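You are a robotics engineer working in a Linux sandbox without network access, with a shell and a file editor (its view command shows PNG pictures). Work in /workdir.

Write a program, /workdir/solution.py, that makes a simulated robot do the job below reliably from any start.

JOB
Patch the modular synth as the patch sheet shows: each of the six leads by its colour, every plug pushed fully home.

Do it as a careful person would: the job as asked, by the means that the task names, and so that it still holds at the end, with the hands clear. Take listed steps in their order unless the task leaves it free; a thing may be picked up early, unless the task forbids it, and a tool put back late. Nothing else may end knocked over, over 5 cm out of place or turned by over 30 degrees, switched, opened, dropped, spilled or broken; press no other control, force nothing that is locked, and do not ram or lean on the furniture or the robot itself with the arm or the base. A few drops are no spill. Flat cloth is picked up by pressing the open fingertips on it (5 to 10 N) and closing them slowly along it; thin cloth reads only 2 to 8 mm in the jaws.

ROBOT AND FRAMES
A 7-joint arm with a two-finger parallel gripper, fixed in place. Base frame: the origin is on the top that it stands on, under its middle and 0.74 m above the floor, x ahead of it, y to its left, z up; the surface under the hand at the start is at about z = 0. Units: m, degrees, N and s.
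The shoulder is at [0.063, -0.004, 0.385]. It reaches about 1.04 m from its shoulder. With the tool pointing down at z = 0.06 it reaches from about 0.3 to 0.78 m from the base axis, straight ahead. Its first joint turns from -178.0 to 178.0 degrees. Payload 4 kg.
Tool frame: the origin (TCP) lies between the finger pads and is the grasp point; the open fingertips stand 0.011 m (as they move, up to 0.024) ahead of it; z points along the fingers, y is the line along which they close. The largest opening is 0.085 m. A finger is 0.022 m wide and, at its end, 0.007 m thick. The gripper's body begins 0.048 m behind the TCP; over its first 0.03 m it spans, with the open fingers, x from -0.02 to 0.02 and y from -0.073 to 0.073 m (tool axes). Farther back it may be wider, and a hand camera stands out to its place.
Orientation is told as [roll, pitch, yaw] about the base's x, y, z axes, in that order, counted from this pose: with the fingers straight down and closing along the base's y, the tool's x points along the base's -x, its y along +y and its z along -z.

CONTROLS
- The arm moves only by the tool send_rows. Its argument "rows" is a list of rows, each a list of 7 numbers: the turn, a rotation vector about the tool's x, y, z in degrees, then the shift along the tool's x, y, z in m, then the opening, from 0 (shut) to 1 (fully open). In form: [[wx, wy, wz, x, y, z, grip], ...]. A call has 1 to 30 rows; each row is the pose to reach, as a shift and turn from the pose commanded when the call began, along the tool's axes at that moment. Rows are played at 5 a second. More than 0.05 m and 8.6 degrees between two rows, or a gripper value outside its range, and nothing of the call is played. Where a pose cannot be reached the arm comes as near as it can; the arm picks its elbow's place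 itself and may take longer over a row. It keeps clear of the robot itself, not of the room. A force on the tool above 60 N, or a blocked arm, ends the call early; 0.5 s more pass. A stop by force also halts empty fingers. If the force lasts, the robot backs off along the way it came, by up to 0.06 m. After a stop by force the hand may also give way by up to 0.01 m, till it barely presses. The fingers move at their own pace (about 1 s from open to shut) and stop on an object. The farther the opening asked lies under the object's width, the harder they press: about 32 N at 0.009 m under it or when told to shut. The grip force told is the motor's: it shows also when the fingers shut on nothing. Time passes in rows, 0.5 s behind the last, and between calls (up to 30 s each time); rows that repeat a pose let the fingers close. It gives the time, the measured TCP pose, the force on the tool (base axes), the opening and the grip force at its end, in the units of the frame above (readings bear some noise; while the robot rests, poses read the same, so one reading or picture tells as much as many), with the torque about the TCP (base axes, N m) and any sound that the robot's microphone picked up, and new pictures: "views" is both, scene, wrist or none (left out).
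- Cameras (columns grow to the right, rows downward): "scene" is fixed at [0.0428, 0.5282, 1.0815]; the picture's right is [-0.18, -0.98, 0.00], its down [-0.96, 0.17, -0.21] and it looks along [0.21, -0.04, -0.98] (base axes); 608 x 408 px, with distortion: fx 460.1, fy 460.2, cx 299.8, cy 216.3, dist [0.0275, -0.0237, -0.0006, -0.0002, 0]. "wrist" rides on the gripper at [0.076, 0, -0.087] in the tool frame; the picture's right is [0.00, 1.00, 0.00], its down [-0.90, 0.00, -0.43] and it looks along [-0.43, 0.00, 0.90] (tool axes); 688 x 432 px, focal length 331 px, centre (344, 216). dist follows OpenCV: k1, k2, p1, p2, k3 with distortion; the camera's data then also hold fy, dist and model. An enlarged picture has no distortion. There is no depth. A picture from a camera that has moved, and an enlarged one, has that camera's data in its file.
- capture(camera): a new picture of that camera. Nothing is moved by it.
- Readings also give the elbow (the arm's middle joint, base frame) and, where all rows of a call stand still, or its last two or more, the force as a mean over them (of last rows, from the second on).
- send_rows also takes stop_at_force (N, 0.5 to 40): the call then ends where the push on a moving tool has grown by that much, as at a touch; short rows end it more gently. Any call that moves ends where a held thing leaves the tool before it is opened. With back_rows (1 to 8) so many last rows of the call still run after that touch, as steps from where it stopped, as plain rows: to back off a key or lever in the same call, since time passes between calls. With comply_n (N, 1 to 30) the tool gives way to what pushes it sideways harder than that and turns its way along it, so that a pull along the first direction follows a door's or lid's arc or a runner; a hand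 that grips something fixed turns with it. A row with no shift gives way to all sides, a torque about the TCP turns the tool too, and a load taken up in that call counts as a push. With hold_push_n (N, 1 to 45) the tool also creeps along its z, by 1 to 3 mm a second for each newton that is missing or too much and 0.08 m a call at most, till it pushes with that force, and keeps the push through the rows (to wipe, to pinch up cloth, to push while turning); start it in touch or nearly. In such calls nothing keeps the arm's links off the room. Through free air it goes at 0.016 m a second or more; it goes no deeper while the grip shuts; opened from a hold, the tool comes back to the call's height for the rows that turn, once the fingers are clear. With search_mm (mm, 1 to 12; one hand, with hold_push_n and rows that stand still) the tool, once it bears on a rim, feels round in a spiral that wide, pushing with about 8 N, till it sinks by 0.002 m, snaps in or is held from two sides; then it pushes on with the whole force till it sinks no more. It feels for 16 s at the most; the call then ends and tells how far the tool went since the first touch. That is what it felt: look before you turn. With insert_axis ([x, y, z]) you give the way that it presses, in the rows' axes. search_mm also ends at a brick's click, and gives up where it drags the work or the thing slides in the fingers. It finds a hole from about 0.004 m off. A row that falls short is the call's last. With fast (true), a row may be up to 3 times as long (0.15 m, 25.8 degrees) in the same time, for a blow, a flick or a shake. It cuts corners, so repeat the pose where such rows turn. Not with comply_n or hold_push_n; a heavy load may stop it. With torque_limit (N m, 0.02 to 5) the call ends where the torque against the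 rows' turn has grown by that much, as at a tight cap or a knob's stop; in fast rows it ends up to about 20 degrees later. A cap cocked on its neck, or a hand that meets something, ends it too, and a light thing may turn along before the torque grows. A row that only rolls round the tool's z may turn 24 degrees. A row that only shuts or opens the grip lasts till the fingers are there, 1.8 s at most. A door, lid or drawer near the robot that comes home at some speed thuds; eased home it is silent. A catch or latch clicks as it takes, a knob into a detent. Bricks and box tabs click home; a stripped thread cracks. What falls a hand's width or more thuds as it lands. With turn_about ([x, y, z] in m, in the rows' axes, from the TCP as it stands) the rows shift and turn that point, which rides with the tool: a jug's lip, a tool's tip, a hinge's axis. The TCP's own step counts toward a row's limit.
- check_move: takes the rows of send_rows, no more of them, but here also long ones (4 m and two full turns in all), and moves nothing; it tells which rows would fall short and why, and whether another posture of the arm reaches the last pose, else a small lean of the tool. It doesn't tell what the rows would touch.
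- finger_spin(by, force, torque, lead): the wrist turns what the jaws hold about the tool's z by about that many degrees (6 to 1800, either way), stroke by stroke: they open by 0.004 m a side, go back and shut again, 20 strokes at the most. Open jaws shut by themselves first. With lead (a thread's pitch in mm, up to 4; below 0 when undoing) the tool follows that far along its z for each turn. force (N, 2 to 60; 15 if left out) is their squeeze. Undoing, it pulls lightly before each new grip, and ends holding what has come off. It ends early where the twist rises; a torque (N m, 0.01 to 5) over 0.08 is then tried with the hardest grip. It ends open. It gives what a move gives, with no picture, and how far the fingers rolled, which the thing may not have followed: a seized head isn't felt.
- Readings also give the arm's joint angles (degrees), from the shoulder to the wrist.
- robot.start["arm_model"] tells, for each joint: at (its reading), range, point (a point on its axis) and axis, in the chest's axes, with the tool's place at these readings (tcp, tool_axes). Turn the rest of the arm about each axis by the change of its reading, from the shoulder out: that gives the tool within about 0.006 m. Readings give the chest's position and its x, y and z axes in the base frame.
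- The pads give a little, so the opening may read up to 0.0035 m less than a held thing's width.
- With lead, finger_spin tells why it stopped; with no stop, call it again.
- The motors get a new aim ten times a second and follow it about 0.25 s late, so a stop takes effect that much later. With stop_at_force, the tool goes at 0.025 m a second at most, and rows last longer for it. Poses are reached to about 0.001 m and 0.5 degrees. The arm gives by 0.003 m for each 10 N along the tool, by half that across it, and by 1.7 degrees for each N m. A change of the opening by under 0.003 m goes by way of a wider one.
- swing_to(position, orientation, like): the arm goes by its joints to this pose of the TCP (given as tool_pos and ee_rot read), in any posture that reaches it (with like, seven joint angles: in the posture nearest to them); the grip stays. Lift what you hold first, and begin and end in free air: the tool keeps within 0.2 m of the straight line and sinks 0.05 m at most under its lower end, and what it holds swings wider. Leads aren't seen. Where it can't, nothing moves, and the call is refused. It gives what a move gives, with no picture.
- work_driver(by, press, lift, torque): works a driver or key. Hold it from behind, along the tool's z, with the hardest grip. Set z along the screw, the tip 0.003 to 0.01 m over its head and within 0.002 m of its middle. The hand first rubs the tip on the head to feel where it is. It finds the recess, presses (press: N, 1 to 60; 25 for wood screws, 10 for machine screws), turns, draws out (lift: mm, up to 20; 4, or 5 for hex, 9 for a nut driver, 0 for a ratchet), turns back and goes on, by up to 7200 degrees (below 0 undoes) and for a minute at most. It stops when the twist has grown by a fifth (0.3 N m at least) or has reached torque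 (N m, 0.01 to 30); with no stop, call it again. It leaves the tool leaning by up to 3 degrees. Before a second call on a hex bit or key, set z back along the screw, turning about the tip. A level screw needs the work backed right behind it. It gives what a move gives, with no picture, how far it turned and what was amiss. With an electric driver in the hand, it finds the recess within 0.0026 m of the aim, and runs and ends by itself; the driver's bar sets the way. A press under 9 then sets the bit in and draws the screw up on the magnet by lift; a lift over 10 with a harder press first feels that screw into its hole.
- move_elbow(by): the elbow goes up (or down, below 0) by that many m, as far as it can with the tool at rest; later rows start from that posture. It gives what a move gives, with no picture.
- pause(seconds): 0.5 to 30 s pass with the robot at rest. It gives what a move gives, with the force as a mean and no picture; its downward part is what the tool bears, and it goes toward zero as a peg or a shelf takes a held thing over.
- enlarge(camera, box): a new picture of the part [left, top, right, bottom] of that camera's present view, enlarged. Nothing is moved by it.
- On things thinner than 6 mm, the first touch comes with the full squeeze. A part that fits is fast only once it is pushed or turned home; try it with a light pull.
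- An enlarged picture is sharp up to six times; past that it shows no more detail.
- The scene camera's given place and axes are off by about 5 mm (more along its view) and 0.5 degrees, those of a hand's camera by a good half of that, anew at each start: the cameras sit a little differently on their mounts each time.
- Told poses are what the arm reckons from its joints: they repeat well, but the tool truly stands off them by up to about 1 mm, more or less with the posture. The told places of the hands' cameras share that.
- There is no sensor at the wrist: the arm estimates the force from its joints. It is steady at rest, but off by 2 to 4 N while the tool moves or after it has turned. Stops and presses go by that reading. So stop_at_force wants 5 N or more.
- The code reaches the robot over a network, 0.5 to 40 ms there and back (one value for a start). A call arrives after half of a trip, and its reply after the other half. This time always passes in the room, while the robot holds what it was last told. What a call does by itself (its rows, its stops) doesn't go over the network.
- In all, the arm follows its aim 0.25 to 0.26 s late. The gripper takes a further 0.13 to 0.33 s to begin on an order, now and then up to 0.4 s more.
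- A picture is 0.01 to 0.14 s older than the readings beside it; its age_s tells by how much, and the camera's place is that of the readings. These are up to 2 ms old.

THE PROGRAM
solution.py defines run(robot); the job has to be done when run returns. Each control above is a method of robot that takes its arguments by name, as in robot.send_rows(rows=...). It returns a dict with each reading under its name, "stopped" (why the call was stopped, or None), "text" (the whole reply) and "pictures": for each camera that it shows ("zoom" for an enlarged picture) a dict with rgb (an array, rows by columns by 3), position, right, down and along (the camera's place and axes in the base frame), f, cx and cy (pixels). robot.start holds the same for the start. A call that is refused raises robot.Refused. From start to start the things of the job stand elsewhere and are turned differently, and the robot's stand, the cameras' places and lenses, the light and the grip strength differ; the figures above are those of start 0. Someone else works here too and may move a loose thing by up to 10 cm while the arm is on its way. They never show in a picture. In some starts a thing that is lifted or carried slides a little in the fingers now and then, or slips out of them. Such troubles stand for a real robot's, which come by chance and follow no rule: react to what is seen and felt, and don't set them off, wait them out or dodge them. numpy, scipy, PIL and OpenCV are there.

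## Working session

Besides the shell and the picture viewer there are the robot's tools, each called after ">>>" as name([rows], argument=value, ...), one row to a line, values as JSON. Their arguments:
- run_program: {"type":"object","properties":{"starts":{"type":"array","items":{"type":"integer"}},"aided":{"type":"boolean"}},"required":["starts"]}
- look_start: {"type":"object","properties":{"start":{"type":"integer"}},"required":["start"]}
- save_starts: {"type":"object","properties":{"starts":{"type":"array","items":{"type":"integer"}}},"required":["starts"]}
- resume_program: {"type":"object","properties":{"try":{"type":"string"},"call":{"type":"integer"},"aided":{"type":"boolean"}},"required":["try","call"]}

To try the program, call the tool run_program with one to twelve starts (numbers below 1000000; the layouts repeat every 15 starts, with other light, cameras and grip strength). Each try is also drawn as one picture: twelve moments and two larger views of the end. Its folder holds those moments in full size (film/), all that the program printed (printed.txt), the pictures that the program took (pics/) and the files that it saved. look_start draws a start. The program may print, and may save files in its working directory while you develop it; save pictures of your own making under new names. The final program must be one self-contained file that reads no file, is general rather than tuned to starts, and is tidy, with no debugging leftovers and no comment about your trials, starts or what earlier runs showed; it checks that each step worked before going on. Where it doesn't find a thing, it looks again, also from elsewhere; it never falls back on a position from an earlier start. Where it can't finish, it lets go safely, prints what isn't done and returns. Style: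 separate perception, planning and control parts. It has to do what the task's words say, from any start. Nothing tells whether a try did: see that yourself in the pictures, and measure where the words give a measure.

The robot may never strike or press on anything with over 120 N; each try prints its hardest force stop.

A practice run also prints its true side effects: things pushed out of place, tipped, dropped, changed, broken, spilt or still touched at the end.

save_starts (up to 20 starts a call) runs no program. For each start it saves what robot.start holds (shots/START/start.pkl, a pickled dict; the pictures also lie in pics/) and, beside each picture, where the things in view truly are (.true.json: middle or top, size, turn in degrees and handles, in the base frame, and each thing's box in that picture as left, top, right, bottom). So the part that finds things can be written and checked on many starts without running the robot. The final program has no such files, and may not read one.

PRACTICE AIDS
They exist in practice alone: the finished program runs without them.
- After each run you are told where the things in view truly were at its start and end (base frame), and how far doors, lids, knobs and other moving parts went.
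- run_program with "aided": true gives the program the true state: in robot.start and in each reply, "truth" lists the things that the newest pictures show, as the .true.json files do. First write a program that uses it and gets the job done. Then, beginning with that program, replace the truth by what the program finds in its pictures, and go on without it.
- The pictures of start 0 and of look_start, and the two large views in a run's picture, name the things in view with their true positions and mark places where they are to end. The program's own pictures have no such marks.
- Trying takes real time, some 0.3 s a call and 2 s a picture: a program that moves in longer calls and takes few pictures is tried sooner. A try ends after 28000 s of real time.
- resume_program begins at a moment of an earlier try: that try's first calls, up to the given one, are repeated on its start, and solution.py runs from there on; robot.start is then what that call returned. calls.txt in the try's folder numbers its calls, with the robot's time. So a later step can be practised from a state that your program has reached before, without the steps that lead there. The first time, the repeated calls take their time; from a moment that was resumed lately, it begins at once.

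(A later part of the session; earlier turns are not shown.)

```bash
cd /workdir && wc src/* && cat mk.sh && cat dev/full.py dev/log.py && cat src/t_job.py
```

```text
  145   643  4495 src/a_head.py
  184  1149  9362 src/b_see.py
   98   697  5154 src/c_colour.py
  208  1535 12542 src/d_plug.py
  259  1841 13896 src/m_plan.py
   16   127  1033 src/n_path.py
  284  1900 14237 src/o_transfer.py
   98   351  4277 src/r_ctl.py
  357  1973 18108 src/t_job.py
 1649 10216 83104 total
#!/bin/bash
cd /workdir; cat src/[a-y]_*.py dev/log.py "$@" > solution.py; python -m py_compile solution.py
_adv=Patcher.advance
def _a(s,colour):
    save_state(s,f'{s.robot.n:03d}',colour=colour); return _adv(s,colour)
Patcher.advance=_a
np.set_printoptions(precision=4,suppress=True,linewidth=200)
_LOG=open('log.txt','a'); _J=[None]
def L(*a): print(*a,file=_LOG,flush=True)
def _S(): return _J[0].synth if _J[0] is not None and _J[0].synth is not None else Pose(np.zeros(3),np.eye(3))
def _mm(p): return '('+' '.join(f'{x*1000:.1f}' for x in p)+')'
def _f(x):
    S=_S()
    if isinstance(x,Plug):
        if np.linalg.norm(x.face)<0.07: return f"Held[c{_mm(x.point(-.009))} pitch{np.arctan2(x.axis[0],x.axis[2])/DEG:.1f} yaw{np.arcsin(x.axis[1])/DEG:.1f} s{x.score:.2f}]"
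        l=x.seen_from(S); return f"Plug[c{_mm(l.point(-.009))} az{azimuth_of(l.axis)/DEG%360:.0f} dip{-np.arcsin(l.axis[2])/DEG:.0f} s{x.score:.2f}]"
    if isinstance(x,Transfer): return f"Transfer[c{x.cost:.1f} slant{x.grasp.slant/DEG:.0f} skew{x.grasp.skew/DEG:.0f} lean{(x.lean-azimuth_of(S.R[:,0]))/DEG%360:.0f} {np.degrees(x.posture).round().astype(int)}]"
    if isinstance(x,Pose): return f"Pose[{x.p} {azimuth_of(x.R[:,0])/DEG:.1f}]"
    if isinstance(x,Sheet): return f"Sheet[{x.frame.p} {x.pitch:.4f} {x.patch}]"
    if isinstance(x,(list,tuple)): return '['+', '.join(map(_f,x[:4]))+']'
    if isinstance(x,float): return f'{x:.4f}'
    if isinstance(x,(str,int,np.ndarray,type(None),np.bool_,set)): return str(x)
    return type(x).__name__
def _truth(T,colour):
    S=_S(); tool=_J[0].arm.pose
    for t in T:
        if colour and t['name']==colour+' patch plug':
            c=tool.to_local(t['centre']); dip=90-t.get('tilt',0); extra=''
            if np.linalg.norm(c)<0.06:
                A=[heading((t['yaw']+90+k)*DEG,-dip*DEG)@tool.R for k in (0,180)]
                extra=f"tool c{_mm(c)} "+' | '.join(f"pitch{np.arctan2(a[0],a[2])/DEG:.1f} yaw{np.arcsin(a[1])/DEG:.1f}" for a in A if a[0]>-0.2)
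            elif dip>85 and abs(S.to_local(t['centre'])[2]-0.009)<0.002 and 'inspect' not in _STACK: continue
            L(f"        true {colour} c{_mm(S.to_local(t['centre']))} az{(t['yaw']+90-azimuth_of(S.R[:,0])/DEG)%180:.0f}|{(t['yaw']+90-azimuth_of(S.R[:,0])/DEG)%180+180:.0f} dip{dip}",extra)
class Logged:
    def __init__(s,r):
        s._r=r; s.start=r.start; s.Refused=r.Refused; s.n=0; s.truth=r.start.get('truth'); s.colour=None; s.last=r.start
    def __getattr__(s,name):
        f=getattr(s._r,name)
        def g(**kw):
            import pickle
            try: r=f(**kw)
            except s.Refused as e:
                L('   REFUSED',name,e); raise
            s.n+=1
            if 'tool_pos' in r:
                s.last=r
                extra=[l for l in r['text'].split('\n') if not l.startswith(('clock','tool_pos','ee_rot','contact_f','mean f','moment','gripper_w','grip_f','joint','elbow','chest'))]
                L(f"      #{s.n} {name}{len(kw['rows']) if 'rows' in kw else ''} t={r['clock']} p={_mm(_S().to_local(r['tool_pos']))} F={r['contact_force']} w={r['gripper_width']} q={[round(x) for x in r['joint angles']]}",*extra)
            else: L(f"      #{s.n} {name}")
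            if r.get('pictures'):
                k,pic=next(iter(r['pictures'].items())); j=_J[0]
                cv2.imwrite(f'v{s.n:03d}.png',np.asarray(pic['rgb'])[...,::-1])
                pickle.dump(dict(pic={a:b for a,b in pic.items() if a!='rgb'},kind=k,truth=r.get('truth'),colour=s.colour,tool=(j.arm.pose.p,j.arm.pose.R),width=j.arm.width,mount=j.arm.mount,synth=(_S().p,_S().R),stack=list(_STACK),seated=set(j.seated),held=_HELD[0]),open(f'v{s.n:03d}.pkl','wb'))
                if r.get('truth'): s.truth=r['truth']; _truth(r['truth'],s.colour)
            return r
        return g
_STACK=[]; _HELD=[None]
def _wrap(f,name):
    def g(*a,**k):
        import time
        t=time.process_time(); _STACK.append(name)
        for x in a:
            if isinstance(x,str) and x in HUES and _J[0]: _J[0].robot.colour=x
            if name=='look_at_grip' and isinstance(x,Plug): _HELD[0]=(x.face,x.axis)
        try: r=f(*a,**k)
        except Setback as e:
            L(' '*len(_STACK)+name,'SETBACK',e); raise
        finally: _STACK.pop()
        L(' '*len(_STACK),name,*[_f(x) for x in a if isinstance(x,(str,tuple))],'->',_f((r-azimuth_of(_S().R[:,0]))/DEG%360 if name=='plan_lean' and r is not None else r),f'{time.process_time()-t:.1f}s')
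        return r
    return g
for _n in ('plan_transfer','fit_synth','read_sheet','plan_lean'):
    if _n in globals(): globals()[_n]=_wrap(globals()[_n],_n)
for _n,_v in list(vars(Patcher).items()):
    if callable(_v) and not isinstance(_v,staticmethod) and _n not in ('__init__','go_to','views_of','rise','move','plug_in','fumbles_at','sightings','holds_plug','is_patched'): setattr(Patcher,_n,_wrap(_v,_n))
_init=Patcher.__init__
def _i(s,robot):
    _init(s,Logged(robot)); _J[0]=s
Patcher.__init__=_i

def save_state(j,name,**extra):
    import pickle
    def enc(x):
        if isinstance(x,Pose): return ('Pose',x.p,x.R)
        if isinstance(x,Plug): return ('Plug',x.face,x.axis,x.score)
        if isinstance(x,dict): return {k:enc(v) for k,v in x.items()}
        if isinstance(x,tuple): return ('tuple',*map(enc,x))
        if isinstance(x,list): return list(map(enc,x))
        return x
    d={k:enc(v) for k,v in vars(j).items() if k not in('robot','arm','kinematics','room')}
    pickle.dump(dict(j=d,room=enc(dict(floor=j.room.floor,boxes=j.room.boxes,rods=j.room.rods)),arm=enc(dict(aim=j.arm.aim,opening=j.arm.opening,mount=j.arm.mount)),reading=j.arm.reading,start=j.robot.start,n=j.robot.n,extra=enc(extra)),open(f'state_{name}.pkl','wb'))
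    L('SAVED',name,'call',j.robot.n)
def load_state(robot,path):
    import pickle
    def dec(x):
        if isinstance(x,tuple): return Pose(*x[1:]) if x[0]=='Pose' else Plug(*x[1:]) if x[0]=='Plug' else tuple(map(dec,x[1:]))
        if isinstance(x,dict): return {k:dec(v) for k,v in x.items()}
        if isinstance(x,list): return list(map(dec,x))
        return x
    d=pickle.load(open(path,'rb'))
    class R:
        start=d['start']; Refused=robot.Refused
        def __getattr__(s,n): return getattr(robot,n)
    j=Patcher(R()); vars(j).update(dec(d['j'])); vars(j.room).update(dec(d['room'])); vars(j.arm).update(dec(d['arm'])); j.arm.reading=d['reading']; j.robot.n=d['n']
    return j,dec(d['extra'])
_gi=Grasp.__init__
def _g(s,room,plug,slant,skew):
    _gi(s,room,plug,slant,skew); s.slant,s.skew=slant,skew
Grasp.__init__=_g
# ----------------------------------------------------------------------------------------------------
# The job
# ----------------------------------------------------------------------------------------------------

class Patcher:
    """Does the job step by step, and keeps what is known about the scene."""

    MOST_TRIES = 8
    PUSHES = (15, 22, 28)  # newtons
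    CLEAR_SYNTH, CLEAR_PLUG, CLEAR_GRIP = 0.53, 0.22, 0.21  # the least scores that count as a sighting

    def __init__(self, robot):
        self.robot = robot
        self.arm = Arm(robot)
        self.kinematics = Kinematics(robot.start)
        self.room = Room(self.kinematics)
        self.synth = None
        self.patch = {}  # the two jacks of each colour
        self.resting = {}  # how a plug of each colour may be laid back
        self.sighted = {}  # loose plugs of each colour that were seen and not touched since
        self.expected = {}  # where a loose plug of each colour should be
        self.fumbled = []  # where picks of the present lead have failed
        self.layings = 0  # how often its plugs were laid down anew
        self.seated = set()  # the jacks that hold their plug
        self.level = 0.0  # how much higher than measured the pins have felt the panel

    # Getting about and looking

    def go_to(self, posture):
        route = plan_swing(self.room.with_loops(), self.arm.posture, posture, self.arm.opening)
        return bool(route) and all(self.arm.swing(self.kinematics.pose_at(q), q) for q in route)

    def move(self, waypoints, **options):
        if not self.arm.move(waypoints, **options):
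            raise Setback(f"a move was stopped ({self.arm.reading['stopped']})")

    def rise(self, back=0.0):
        """Draws the hand back along its fingers, and then up over the leads."""
        clear = backed_off(self.arm.aim, back)
        high = clear.shifted(max(Room.CRUISE_HEIGHT - clear.p[2], 0) * UP)
        self.arm.move([self.kinematics.uncramped(pose, pose.p) for pose in (clear, high)], speed=0.12)

    def views_of(self, target, lines, half=None, lengthwise=None):
        """Pictures of a point from about the given vectors, as far as the arm can take them."""
        arm, views = self.arm, []
        for line in lines:
            taken = [view.camera.p - target for view in views]
            posture = plan_view(self.room.with_loops(), arm.posture, arm.camera, target, line, arm.opening, taken, lengthwise)
            if posture is not None and self.go_to(posture):
                views.append(arm.look_closely(target, half) if half else arm.look())
        return views

    # The survey

    def survey(self):
        self.move([self.arm.aim.shifted(max(Room.UNSURVEYED_HEIGHT + 0.05 - self.arm.aim.p[2], 0) * UP)], opening=PICK_OPENING)
        rough = self.find_synth()
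        self.room.add_synth(rough)
        sheet = self.find_sheet(rough)
        self.room.add_sheet(sheet)
        self.room.floor = Room.CLUTTER_HEIGHT
        self.synth, self.arm.mount = self.measure_synth(rough)
        self.room.add_synth(self.synth)
        self.patch = sheet.patch
        self.find_leads()

    def find_synth(self):
        """The synth's rough frame, from the first pictures or else from looks all over the table."""
        views = [View(picture) for picture in self.robot.start["pictures"].values()]
        for azimuth in np.array([0, 45, -45, 90, -90, 0]) * DEG:
            for view in views:
                rough, score = spot_synth(view)
                if score > self.CLEAR_SYNTH:
                    return rough
            views = self.views_of(0.4 * heading(azimuth), [0.55 * UP]) + [self.arm.overview()]
        raise Setback("the synth was not found")

    def find_sheet(self, synth):
        """Reads the patch sheet; it is sought behind the synth, and then farther to the sides."""
        views = []
        for target in [(0.03, 0.31), (0.1, 0.25), (-0.05, 0.38), (0.35, 0.3), (-0.35, 0.3)]:
            lines = np.array([(-0.11, -0.22, 0.42), (0.11, -0.22, 0.42)]) @ synth.R.T
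            for view in self.views_of(synth.to_base([*target, 0.06]), lines, lengthwise=synth.R[:, 0]):
                for other in views:
                    sheet = read_sheet(other, view) if distance(other.camera.p, view.camera.p) > 0.1 else None
                    if sheet:
                        return sheet
                views.append(view)
        raise Setback("the patch sheet could not be read")

    def measure_synth(self, rough):
        """The synth's exact frame, and the correction of the hand camera's mount."""
        views = []
        for lines in [(0, 0, 1), (0, 0.7, 1), (-0.7, 0, 1)], [(0.5, 0.5, 1), (-0.5, 0.5, 1)], [(0.6, 0, 1), (0, -0.4, 1)]:
            middle = rough.to_base(np.mean([jack_place(jack) for jack in JACKS], axis=0))
            views += self.views_of(middle, 0.25 * unit(lines) @ rough.R.T)
            rough, _ = max([(rough, self.CLEAR_SYNTH), *map(spot_synth, views[-3:])], key=lambda found: found[1])
            fit = fit_synth(views, rough)
            if fit:
                return fit
        raise Setback("the synth's jacks could not be measured")

    def find_leads(self):
        """Notes the plugs that lie to the left of the synth."""
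        centre, back = self.synth.to_base([-0.2, 0.17, TRAY_HEIGHT - PANEL_HEIGHT + BODY_RADIUS]), self.synth.R[:, 1]
        views = self.views_of(centre, 0.3 * unit([(0.25, 0, 1), (-0.25, 0, 1)]) @ self.synth.R.T)
        for colour in HUES:
            self.sighted[colour] = self.plugs_in(views, colour, centre, 0.2, top=24 * MM)
            self.resting[colour] = next((plug for plug in self.sighted[colour] if plug.axis @ back > 0.8), Plug(centre, back))
            self.expected[colour] = centre

    # Finding plugs

    def plug_in(self, jack):
        return Plug(self.synth.to_base(jack_place(jack)), -UP)

    def plugs_in(self, views, colour, centre, half, top=0.11, hints=()):
        """The loose plugs of a colour that show well in a square round `centre`, the clearest first."""
        if len(views) < 2:
            return []
        room = self.room.with_floor(0.0)
        plugs = PlugFinder(views, colour).search(centre, half, top, lambda points: room.gap(points) > 0, list(hints))
        return [plug for plug in plugs if plug.score > self.CLEAR_PLUG]

    def fumbles_at(self, plug):
        return sum(distance(place, plug.middle) < 15 * MM for place in self.fumbled)

    def sightings(self, colour, anchor):
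        """Yields lists of a lead's loose plugs: as last seen, where they should be, and then ever farther away."""
        yield self.sighted.pop(colour, [])
        expected, hints = self.expected[colour], [self.plug_in(jack) for jack in self.patch[colour]]
        tiles = self.synth.to_base([(u, v, -0.03) for u in (-0.36, -0.14, 0.08, 0.3) for v in (-0.05, 0.19)])
        tiles = sorted(tiles, key=lambda tile: distance(tile, expected))[:None if anchor is None else 1]
        for centre, half, lines in [(expected, 0.13, [(0.3, 0.3, 1), (-0.3, 0.3, 1)])] + [
                (tile, 0.14, [(0, 0.4, 1), (0, -0.15, 1)]) for tile in tiles]:
            views = self.views_of(centre, 0.25 * unit(lines) @ self.synth.R.T, half)
            yield self.plugs_in(views, colour, centre, half, hints=hints)

    def look_at_plug(self, colour, plug, grasp):
        """The plug as it lies now, from close by."""
        views = []
        for lookout in grasp.lookouts:
            self.move([lookout], opening=grasp.opening)
            views.append(self.arm.look_closely(plug.middle, 50 * MM))
        plugs = self.plugs_in(views, colour, plug.middle, 40 * MM, hints=[plug])
        if not plugs:
            raise Setback(f"the {colour} plug is not where it was")
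        return plugs[0]

    def holds_plug(self):
        return self.arm.opening == 0 and 9 * MM < self.arm.width < 12.5 * MM

    def look_at_grip(self, colour, held):
        """The plug in the tool frame as the jaws now hold it, and the view that shows it."""
        arm = self.arm
        if self.holds_plug():
            view = arm.look_closely(arm.pose.to_base(held.middle), 35 * MM, mask=False)
            held = PlugFinder([view], colour).in_hand(held, arm.pose)
            if held.score > self.CLEAR_GRIP:
                return held, view
        raise Setback(f"the jaws do not hold the {colour} plug well")

    def inspect(self, jacks):
        """Looks whether the plugs of neighbouring jacks are still home, and notes those that plainly are not."""
        centre = np.mean([self.plug_in(jack).middle for jack in jacks], axis=0)
        lines = 0.24 * unit([(0.45, 0.9, 1), (-0.2, 1, 1), (-0.8, 0.6, 1)]) @ self.synth.R.T
        views = self.views_of(centre, lines, 90 * MM)
        if len(views) < 2:
            raise Setback("the plugs could not be looked over")
        for colour, jack in [(colour, jack) for colour in HUES for jack in self.patch[colour] if jack in jacks]:
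            mouth = self.plug_in(jack).face
            plug = PlugFinder(views, colour).at_jack(mouth)
            L('   inspect', colour, jack, _mm((plug.face - mouth) @ self.synth.R), round(plug.score, 2))
            if plug.score > self.CLEAR_PLUG and plug.face[2] > mouth[2] + 3.5 * MM:
                self.seated.discard(jack)
                self.sighted[colour] = [plug]
            elif plug.score < 0.4 * self.CLEAR_PLUG:
                self.seated.discard(jack)
                self.expected[colour] = mouth

    # Handling a plug

    def pick(self, colour, plug, plan, delivery):
        """Grips the plug and lifts it a little.  Returns it in the tool frame."""
        arm = self.arm
        self.expected[colour] = plug.middle
        self.fumbled.append(plug.middle)
        if not self.go_to(plan.posture):
            raise Setback(f"the arm found no way to the {colour} plug")
        plug = self.look_at_plug(colour, plug, plan.grasp)
        plan = plan_transfer(self.room, arm.posture, plug, delivery, swing=False)
        if plan is None:
            self.sighted[colour] = [plug]
            raise Setback(f"the {colour} plug needs another posture")
        grasp = plan.grasp
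        self.move([grasp.over], speed=0.12, opening=grasp.opening)
        arm.move([grasp.under], speed=0.016, stop_at_force=7)
        L('   depth', _mm(arm.pose.p - grasp.pose.p))
        # The flatter a plug lies, the more surely it rests on what the fingertips now touch.
        held = grasp.held.carried_by(arm.pose.toward(grasp.pose, min(2 * abs(plug.axis[2]), 1))).seen_from(arm.pose)
        arm.set_opening(0.0)
        self.move([grasp.lifted], speed=0.08)
        return self.look_at_grip(colour, held)[0]

    def carry(self, colour, held, delivery):
        """Takes the held plug to just over its place.  Returns the hand's lean there; None if it cannot go there."""
        lean = plan_lean(self.room, self.arm.posture, held, delivery)
        if lean is not None:
            self.fumbled.clear()
            arrived = self.arm.move(delivery.route(self.kinematics, held, self.arm.aim, lean), speed=0.14, blend=4)
            self.expected[colour] = self.synth.to_base(ground_under(self.synth.to_local(self.arm.pose.p)))
            if not arrived or not self.holds_plug():
                raise Setback(f"the {colour} plug did not arrive ({self.arm.reading['stopped']})")
        return lean

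    def enter(self, colour, held, insertion, lean):
        """Sets the pin into the jack and presses it down.  Tells whether it went in.

        Where the pin lands beside the hole, the touch tells the panel's height, and with that the picture tells
        where the hole is.
        """
        arm, place = self.arm, insertion.place
        held, hovering = self.look_at_grip(colour, held)
        mouth, level = find_jack(hovering, self.synth, insertion.jack, 6 * MM), self.level

        def height():
            return arm.pose.to_base(held.point(PIN_LENGTH))[2] - place[2]

        for attempt in range(self.MOST_TRIES):
            if insertion.gaps(self.room, held, [lean])[0] < -2 * MM:
                break
            target = hovering.sight_to_level(place if mouth is None else mouth, place[2] + level)
            target += 0.8 * MM * max(attempt - 1, 0) ** 0.5 * heading(137 * DEG * attempt)
            over = carrying(held, target + (PIN_LENGTH + 4.5 * MM) * UP, lean).shifted(arm.aim.p - arm.pose.p)
            self.move([over], speed=0.05)
            arm.move([over.shifted(-11 * MM * UP)], speed=0.008, stop_at_force=9)
            L('   probe target', _mm((target - place) @ self.synth.R), 'tip', _mm((arm.pose.to_base(held.point(PIN_LENGTH)) - place) @ self.synth.R), mouth is not None)
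            if self.holds_plug() and height() < level - 2 * MM:
                arm.press_down(self.PUSHES[0], 2 * MM)
                if arm.snaps or height() < -6 * MM:
                    self.level = (self.level + level) / 2
                    return True
            held, _ = self.look_at_grip(colour, held)
            level = np.clip(height(), -2 * MM, 2.5 * MM)
            L('   level', _mm((arm.pose.to_base(held.point(PIN_LENGTH)) - place) @ self.synth.R))
            self.move([arm.aim.shifted((level + 5 * MM - min(height(), level)) * UP)], speed=0.05)
        return False

    def push_home(self, colour):
        """Lets go of the entered plug once it has snapped in; till then it is gripped higher up and pushed harder."""
        arm = self.arm
        arm.set_opening(RELEASE_OPENING)
        for force in self.PUSHES[1:]:
            if not arm.snaps:
                self.move([arm.aim.shifted(3 * MM * UP)])
                arm.set_opening(0.0)
                if self.holds_plug():
                    arm.press_down(force, 2 * MM)
                arm.set_opening(RELEASE_OPENING)
        if not arm.snaps:
            raise Setback(f"the {colour} plug did not go home")

    def let_go(self):
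        """Sets down what the jaws hold, opens them and lifts the hand clear."""
        arm = self.arm
        if arm.opening == 0 and arm.width > 2 * MM:
            gap = self.room.with_floor(TRAY_HEIGHT).hand_gap(arm.pose.p[None], arm.pose.R[None], RELEASE_OPENING)[0]
            arm.move([arm.aim.shifted(-max(gap, 0) * UP)], speed=0.025, stop_at_force=8)
        arm.set_opening(max(RELEASE_OPENING, arm.opening, min(arm.width + 6 * MM, FULL_OPENING)))
        self.rise(30 * MM)

    def move_plug(self, colour, plugs, jack, anchor, source=None):
        """Takes one of the plugs to the jack, or else lays it down where that can be done next.

        `anchor` is the jack that holds the lead's other plug, and `source` the one that holds this plug, if any.
        Tells whether a plug was within reach.
        """
        self.room.set_plugs(map(self.plug_in, self.seated - {source}))
        insertion, placement = Insertion(self.synth, jack, anchor), Placement(self.synth, self.resting[colour], anchor)
        plugs = [plug for plug in plugs if self.fumbles_at(plug) < 2][:2 if anchor is None else 1]
        reluctance = (6 if anchor is None else 3) + 2 * self.layings
        choice = choose_transfer(self.room, self.arm.posture, plugs, [(insertion, 0), (placement, reluctance)])
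        if choice is None:
            return False
        plug, plan, delivery = choice
        held = self.pick(colour, plug, plan, delivery)
        self.seated.discard(source)
        self.arm.snaps = 0
        lean = self.carry(colour, held, insertion) if delivery is insertion else None
        if lean is not None and self.enter(colour, held, insertion, lean):
            self.push_home(colour)
            self.seated.add(jack)
            self.expected[colour] = insertion.landing + 60 * MM * self.synth.R[:, 0]
            self.rise(55 * MM)
        else:
            self.layings += 1
            self.carry(colour, held, placement)
            self.let_go()
        return True

    # The leads

    def advance(self, colour):
        """Takes a lead one step on.  If its second plug is out of reach, the first is pulled out to lay it out anew."""
        first, second = jack_order(self.patch[colour])
        anchor = next((jack for jack in (first, second) if jack in self.seated), None)
        self.room.set_plugs(map(self.plug_in, self.seated))
        for plugs in self.sightings(colour, anchor):
            if self.move_plug(colour, plugs, second if anchor == first else first, anchor):
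                return
        self.fumbled.clear()
        if anchor is not None:
            self.inspect([anchor])
            if anchor not in self.seated or self.move_plug(colour, [self.plug_in(anchor)], first, None, anchor):
                return
        raise Setback(f"no {colour} plug was found within reach")

    def is_patched(self, colour):
        return colour in self.patch and self.seated.issuperset(self.patch[colour])

    def patch_lead(self, colour):
        self.fumbled, self.layings = [], 0
        for _ in range(self.MOST_TRIES):
            if self.is_patched(colour):
                return
            try:
                self.advance(colour)
            except Setback as setback:
                print(f"Trying again: {setback}.")
                self.let_go()

    def inspect_all(self):
        for half in (0, 1):
            jacks = [jack for jack in self.seated if 2 * jack[1] // COLUMNS == half]
            if jacks:
                self.inspect(jacks)

    def patch_all(self):
        """Patches the leads from right to left, and looks the work over."""
        self.survey()
        for _ in range(3):
            for colour in lead_order(self.patch):
                self.patch_lead(colour)
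            self.inspect_all()
            if all(map(self.is_patched, HUES)):
                return


def run(robot):
    patcher = Patcher(robot)
    try:
        patcher.patch_all()
    except (Setback, robot.Refused) as trouble:
        print(f"Stopped: {trouble}.")
        patcher.let_go()
    missing = [colour for colour in HUES if not patcher.is_patched(colour)]
    print(f"Not patched: {', '.join(missing)}." if missing else "All six leads are patched.")
```

```bash
cd /workdir && cat src/o_transfer.py
```

```text
def grip_for(slant):
    """A plug in the tool frame, held with the given angle between its axis and the fingers.

    The pads reach down to the plug's underside and leave its front face free.
    """
    axis, above = np.array([np.sin(slant), 0, np.cos(slant)]), np.array([np.cos(slant), 0, -np.sin(slant)])
    corners = PAD_CORNER * np.array([[1, 1, 1], [-1, 1, 1]])
    free = np.interp(slant / DEG, (30, 60, 80, 120), (5 * MM, 3.5 * MM, 1 * MM, 3 * MM))
    return Plug((corners[1] @ axis + free) * axis + ((corners @ above).min() + BODY_RADIUS) * above, axis)


def slant_of(held):
    return np.arctan2(held.axis[0], held.axis[2])


def holding(held, plug, side):
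    """The tool pose that puts the held plug in the place of `plug`, with the jaws closing along `side`."""
    under = unit(np.cross(held.axis, JAW_AXIS))
    on_tool = np.column_stack([held.axis, np.cross(under, held.axis), under])
    axes = np.column_stack([plug.axis, side, np.cross(plug.axis, side)]) @ on_tool.T
    return Pose(plug.face - axes @ held.face, axes)


def carrying(held, face, lean, dip=90 * DEG):
    """The tool pose that holds a plug at `face`, its pin dipping from the azimuth `lean`."""
    return holding(held, Plug(face, heading(lean, -dip)), heading(lean - 90 * DEG))


def backed_off(pose, by):
    return pose.shifted(-by * pose.R[:, 2])


def sampled(waypoints, steps=3):
    """Places and axes along straight lines through the waypoints."""
    p, R = np.array([pose.p for pose in waypoints]), np.array([pose.R for pose in waypoints])
    leg, share = np.repeat(np.arange(len(p) - 1), steps), np.tile(np.arange(1, steps + 1) / steps, len(p) - 1)[:, None]
    turns = rotvec_of(R[:-1].transpose(0, 2, 1) @ R[1:])
    return np.vstack([p[:1], p[leg] + share * (p[leg + 1] - p[leg])]), np.vstack([R[:1], R[leg] @ turn(share * turns[leg])])


def shortfall(value, wanted):
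    return np.maximum(0, 1 - value / wanted) ** 2


class Grasp:
    """A way to pick a plug up, with the hand turned by `skew` from the plug's heading.

    The closing jaws straighten a skewed plug.
    """

    PIVOT, MOST_ASKEW, STEEP = 16 * MM, 42 * DEG, 55 * DEG

    def __init__(self, room, plug, slant, skew):
        side = heading(azimuth_of(plug.axis) + skew - 90 * DEG)
        axis = unit(plug.axis - (plug.axis @ side) * side)
        self.askew = abs(np.arcsin(plug.axis @ side))
        self.held = grip_for(slant)
        self.opening = PICK_OPENING + 0.25 * MM * self.askew / DEG
        self.pose = holding(self.held, Plug(plug.point(-self.PIVOT) + self.PIVOT * axis, axis), side)
        self.over = self.pose.shifted(20 * MM * np.cross(side, axis))
        self.under = self.pose.shifted(-4 * MM * np.cross(side, axis))
        self.lifted = self.pose.shifted(20 * MM * UP)
        # The pictures are taken with a steeper hand, which keeps it off the cable.
        hover = backed_off(self.pose, 75 * MM).shifted(10 * MM * UP)
        hover = hover.turned(-max(self.STEEP + np.arcsin(hover.R[2, 2]), 0) * np.sign(hover.R[2, 0]) * side, plug.middle)
        hover = room.kinematics.uncramped(hover, plug.middle)
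        self.lookouts = [hover.shifted(way * 35 * MM * hover.R[:, 1]) for way in (-1, 1)]
        entry = self.lookouts[0].shifted(max(room.CRUISE_HEIGHT - hover.p[2], 0) * UP)
        self.entry = room.kinematics.uncramped(entry, entry.p)

    def gap(self, room):
        way = [self.entry, *self.lookouts, self.over, self.pose.toward(self.over, 0.2)]
        return room.hand_gap(*sampled(way), self.opening).min()


@dataclass
class Transfer:
    """How a plug is picked up, from which posture, and which way the hand leans at the end."""
    cost: float
    grasp: Grasp
    lean: float
    posture: np.ndarray


def strain_along(room, q, p, R, slack=0.0):
    """The cost of following each path from each posture; it is infinite where the arm cannot.

    `slack` is the share of the safety margins that may be used up.
    """
    kinematics = room.kinematics
    leeway, gap, jerk = np.full(len(q), np.inf), np.full(len(q), np.inf), np.zeros(len(q))
    for k in range(p.shape[1]):
        before, q = q, kinematics.follow(q, p[:, k], R[:, k])
        leeway, gap = np.minimum(leeway, kinematics.leeway(q)), np.minimum(gap, room.arm_gap(q))
        jerk = np.maximum(jerk, np.abs(q - before).max(1))
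    cost = 1.5 * shortfall(leeway, 12 * DEG) + 2 * shortfall(gap, 30 * MM) + jerk + 0.3 * q[:, 2] ** 2
    return np.where((leeway > -slack * 2.5 * DEG) & (gap > -slack * 8 * MM) & (jerk < 70 * DEG), cost, np.inf)


def plan_transfer(room, current, plug, delivery, swing=True):
    """The best way to pick a plug up such that the delivery can follow without letting go; else None.

    Without `swing` the arm goes on from its current posture.
    """
    low_room = room.with_floor(min(room.floor, plug.middle[2] - 12 * MM, delivery.place[2] - 12 * MM))
    tool, best = room.kinematics.pose_at(current), None
    for slant in delivery.SLANTS:
        slant_cost = delivery.SLANT_COST * abs(slant - delivery.SLANTS[0])
        if best and best.cost < slant_cost + 1.5:
            break
        leans = delivery.leans(low_room, grip_for(slant))[:8]
        options = []
        for skew in np.arange(-170, 181, 10) * DEG:
            grasp = Grasp(room, plug, slant, skew)
            if grasp.askew < Grasp.MOST_ASKEW and grasp.gap(low_room) > 0:
                cost = slant_cost + 4 * grasp.askew ** 2 + 0.5 * abs(skew) * np.hypot(*plug.axis[:2])
                cost += 0 if swing else grasp.pose.angle_to(tool) ** 2
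                options += [Transfer(cost + lean_cost, grasp, lean, None) for lean, lean_cost in leans]
        options.sort(key=lambda option: option.cost)
        for k in range(0, min(len(options), 96), 16):
            if not best or options[k].cost + 0.5 < best.cost:
                found = best_of(options[k:k + 16], room, low_room, current, delivery, swing)
                best = found if found and (not best or found.cost < best.cost) else best
    return best


def best_of(options, room, low_room, current, delivery, swing):
    """The cheapest of the transfers that the arm can follow, completed with its posture and strain; else None."""
    kinematics = room.kinematics
    lead_in = [] if swing else [kinematics.pose_at(current)]
    paths, free = [], []
    for option in options:
        grasp = option.grasp
        route = [grasp.lifted] + delivery.route(kinematics, grasp.held, grasp.lifted, option.lean)
        if low_room.hand_gap(*sampled(route), 2 * BODY_RADIUS).min() > 0:
            free.append(option)
            paths.append(sampled((lead_in or [grasp.entry, *grasp.lookouts]) + [grasp.pose] + route[1:]))
    if not free:
        return None
    p, R = map(np.array, zip(*paths))
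    q, index = kinematics.postures(p[:, 0], R[:, 0], SWIVELS) if swing else (np.tile(current, (len(p), 1)), np.arange(len(p)))
    if not len(q):
        return None
    cost = (np.array([option.cost for option in free])[index] + strain_along(room, q, p[index], R[index])
            + 0.15 * posture_cost(kinematics, q, current))
    k = np.argmin(cost)
    return Transfer(cost[k], free[index[k]].grasp, free[index[k]].lean, q[k]) if np.isfinite(cost[k]) else None


def choose_transfer(room, current, plugs, deliveries):
    """The cheapest (plug, transfer, delivery), else None; each delivery comes with a cost of its own."""
    least, choice = np.inf, None
    for (delivery, extra), plug in itertools.product(deliveries, plugs):
        plan = plan_transfer(room, current, plug, delivery) if extra < least else None
        if plan and plan.cost + extra < least:
            least, choice = plan.cost + extra, (plug, plan, delivery)
    return choice


def plan_lean(room, current, held, delivery):
    """The best way for the hand to lean at the end, now that it holds the plug as `held`; else None."""
    start = room.kinematics.pose_at(current)
    low_room = room.with_floor(min(room.floor, delivery.place[2] - 12 * MM))
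    leans = delivery.leans(low_room, held)
    if not leans:
        return None
    p, R = map(np.array, zip(*[sampled([start] + delivery.route(room.kinematics, held, start, lean)) for lean, _ in leans]))
    costs = strain_along(room, np.tile(current, (len(p), 1)), p, R, slack=1.0) + [cost for _, cost in leans]
    return leans[np.argmin(costs)][0] if np.isfinite(costs.min()) else None


def ground_under(point):
    """Where a plug that is let down at a point of the synth's frame comes to rest: on or at the panel, or beside it."""
    return np.r_[point[:2], 0.0 if point[0] > PANEL_U[0] - 80 * MM else TRAY_HEIGHT - PANEL_HEIGHT]


class Delivery:
    """Carries a plug to `place`, where the hand had best lean toward the azimuth `facing`.

    The lead's other plug is either seated in the jack `anchor`, or hangs free and touches down at `landing`.
    """

    OVER_LOOPS = 75 * MM
    HANGING = 0.205  # how far the free plug's tip hangs under the held plug
    OVERHANG = 45 * MM  # and how far behind it

    def __init__(self, synth, place, facing, anchor, landing):
        self.synth, self.place, self.facing, self.anchor, self.landing = synth, place, facing, anchor, landing

    def route(self, kinematics, held, start, lean):
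        """The tool's poses from `start` to just over the place."""
        plug, ending = held.carried_by(start), self.ending(held, lean)
        if self.anchor is not None:
            lift = max(self.synth.p[2] + 0.6 * self.OVER_LOOPS - plug.face[2], 0)
            slack = 0.1 * (self.synth.to_base(jack_place(self.anchor)) - plug.face) * [1, 1, 0]
            lifted = start.shifted(lift * UP + slack)
            poses = [lifted.toward(ending[0], share) for share in (0, 0.25, 0.5, 0.75)]
        else:
            height, dip = self.synth.p[2] + self.OVER_LOOPS + self.HANGING, 90 * DEG - slant_of(held)
            over_landing = self.landing + self.OVERHANG * heading(self.facing - 15 * DEG)
            lifted = Pose(start.p, start.R @ turn(-max(0, 0.75 * dip + np.arcsin(plug.axis[2])) * JAW_AXIS))
            lifted = lifted.shifted((height - held.carried_by(lifted).face[2]) * UP - 0.1 * plug.axis * [1, 1, 0])
            high = carrying(held, np.r_[over_landing[:2], height], self.facing, dip)
            touch = carrying(held, over_landing + self.HANGING * UP, self.facing, dip)
            poses = [start.toward(lifted, 0.5), lifted, lifted.toward(high, 0.5), high, touch]
        return [kinematics.uncramped(pose, pose.to_base(held.face)) for pose in poses + ending[:1]] + ending[1:]


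class Insertion(Delivery):
    """Carries a plug to a jack, upright.

    A free other plug is laid out to the left, and the farther it gets from the synth, the more toward the front.
    """

    SLANTS, SLANT_COST = np.array([30, 34, 38, 43]) * DEG, 8
    HOVER = PIN_LENGTH + 6 * MM
    STRETCH, LANE = 0.25, 22 * MM  # how far to the left of the jack and behind it the free plug comes down

    def __init__(self, synth, jack, anchor):
        u, v, _ = jack_place(jack) + [-self.STRETCH, self.LANE, 0]
        landing = synth.to_base(ground_under([u, v + 0.7 * min(u + 0.14, 0)]))
        facing = azimuth_of(synth.R[:, 1]) + (-30 if anchor is None else 45) * DEG
        super().__init__(synth, synth.to_base(jack_place(jack)), facing, anchor, landing)
        self.jack = jack

    def gaps(self, room, held, leans):
        """The room that the hand has at the jack for each lean."""
        poses = [carrying(grip_for(slant_of(held)), self.place + 3 * MM * UP, lean) for lean in leans]
        return room.hand_gap(np.array([q.p for q in poses]), np.array([q.R for q in poses]), RELEASE_OPENING)

    def leans(self, room, held):
        """The ways that the hand can lean at the jack, each with its cost."""
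        offsets = np.arange(-165, 181, 15) * DEG
        gaps = self.gaps(room, held, self.facing + offsets)
        costs = offsets ** 2 + 3 * shortfall(gaps, 6 * MM)
        return [(self.facing + offsets[k], costs[k]) for k in np.argsort(costs) if gaps[k] > 0]

    def ending(self, held, lean):
        """A lead that trails is drawn in low behind the jack's row, so that its cable stays stretched."""
        trailing = [(-50 * MM, self.LANE, 30 * MM), (-5 * MM, self.LANE, self.HOVER), (0, 0, self.HOVER)]
        offsets = trailing if self.anchor is None else [(0, 0, self.OVER_LOOPS), (0, 0, self.HOVER)]
        return [carrying(held, self.place + self.synth.R @ offset, lean) for offset in offsets]


class Placement(Delivery):
    """Lays a plug down anew, when it cannot be picked up at a slant fit for plugging.

    The plug of an anchored lead is laid out to the left, and that of a loose lead as the plug `resting`.
    """

    SLANTS, SLANT_COST = np.array([80, 70, 90, 60, 100, 50, 110, 40, 120, 30]) * DEG, 2
    STRETCH = 0.205

    def __init__(self, synth, resting, anchor):
        if anchor is not None:
            face = ground_under([jack_place(anchor)[0] - self.STRETCH, ROW_PITCH / 2]) + BODY_RADIUS * UP
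            resting = Plug(face, heading(195 * DEG)).carried_by(synth)
        landing = resting.point(-CABLE_LENGTH - SLEEVE_END) - BODY_RADIUS * UP
        super().__init__(synth, resting.face, azimuth_of(resting.axis), anchor, landing)

    def leans(self, room, held):
        """The headings that the plug may get, each with its cost."""
        return [(self.facing + offset, offset ** 2) for offset in np.array([0, -25, 25, -50]) * DEG]

    def ending(self, held, lean):
        over = np.r_[self.place[:2], self.synth.p[2] + 0.6 * self.OVER_LOOPS]
        return [carrying(held, face, lean, 0.0) for face in (over, self.place + 4 * MM * UP)]


def jack_order(jacks):
    """The order in which a lead's jacks are taken.

    The free plug is laid out to the left of the first one.  It should stay on or at the panel, or else get
    as far from the synth's side as it can.
    """
    left, right = sorted(jacks, key=lambda jack: jack[1])
    return [right, left] if jack_place(right)[0] > 0.1 else [left, right]


def lead_order(patch):
    """The colours from right to left, so that the panel is clear where each lead is laid out."""
    return sorted(patch, key=lambda colour: sorted(jack[1] for jack in patch[colour]), reverse=True)
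```

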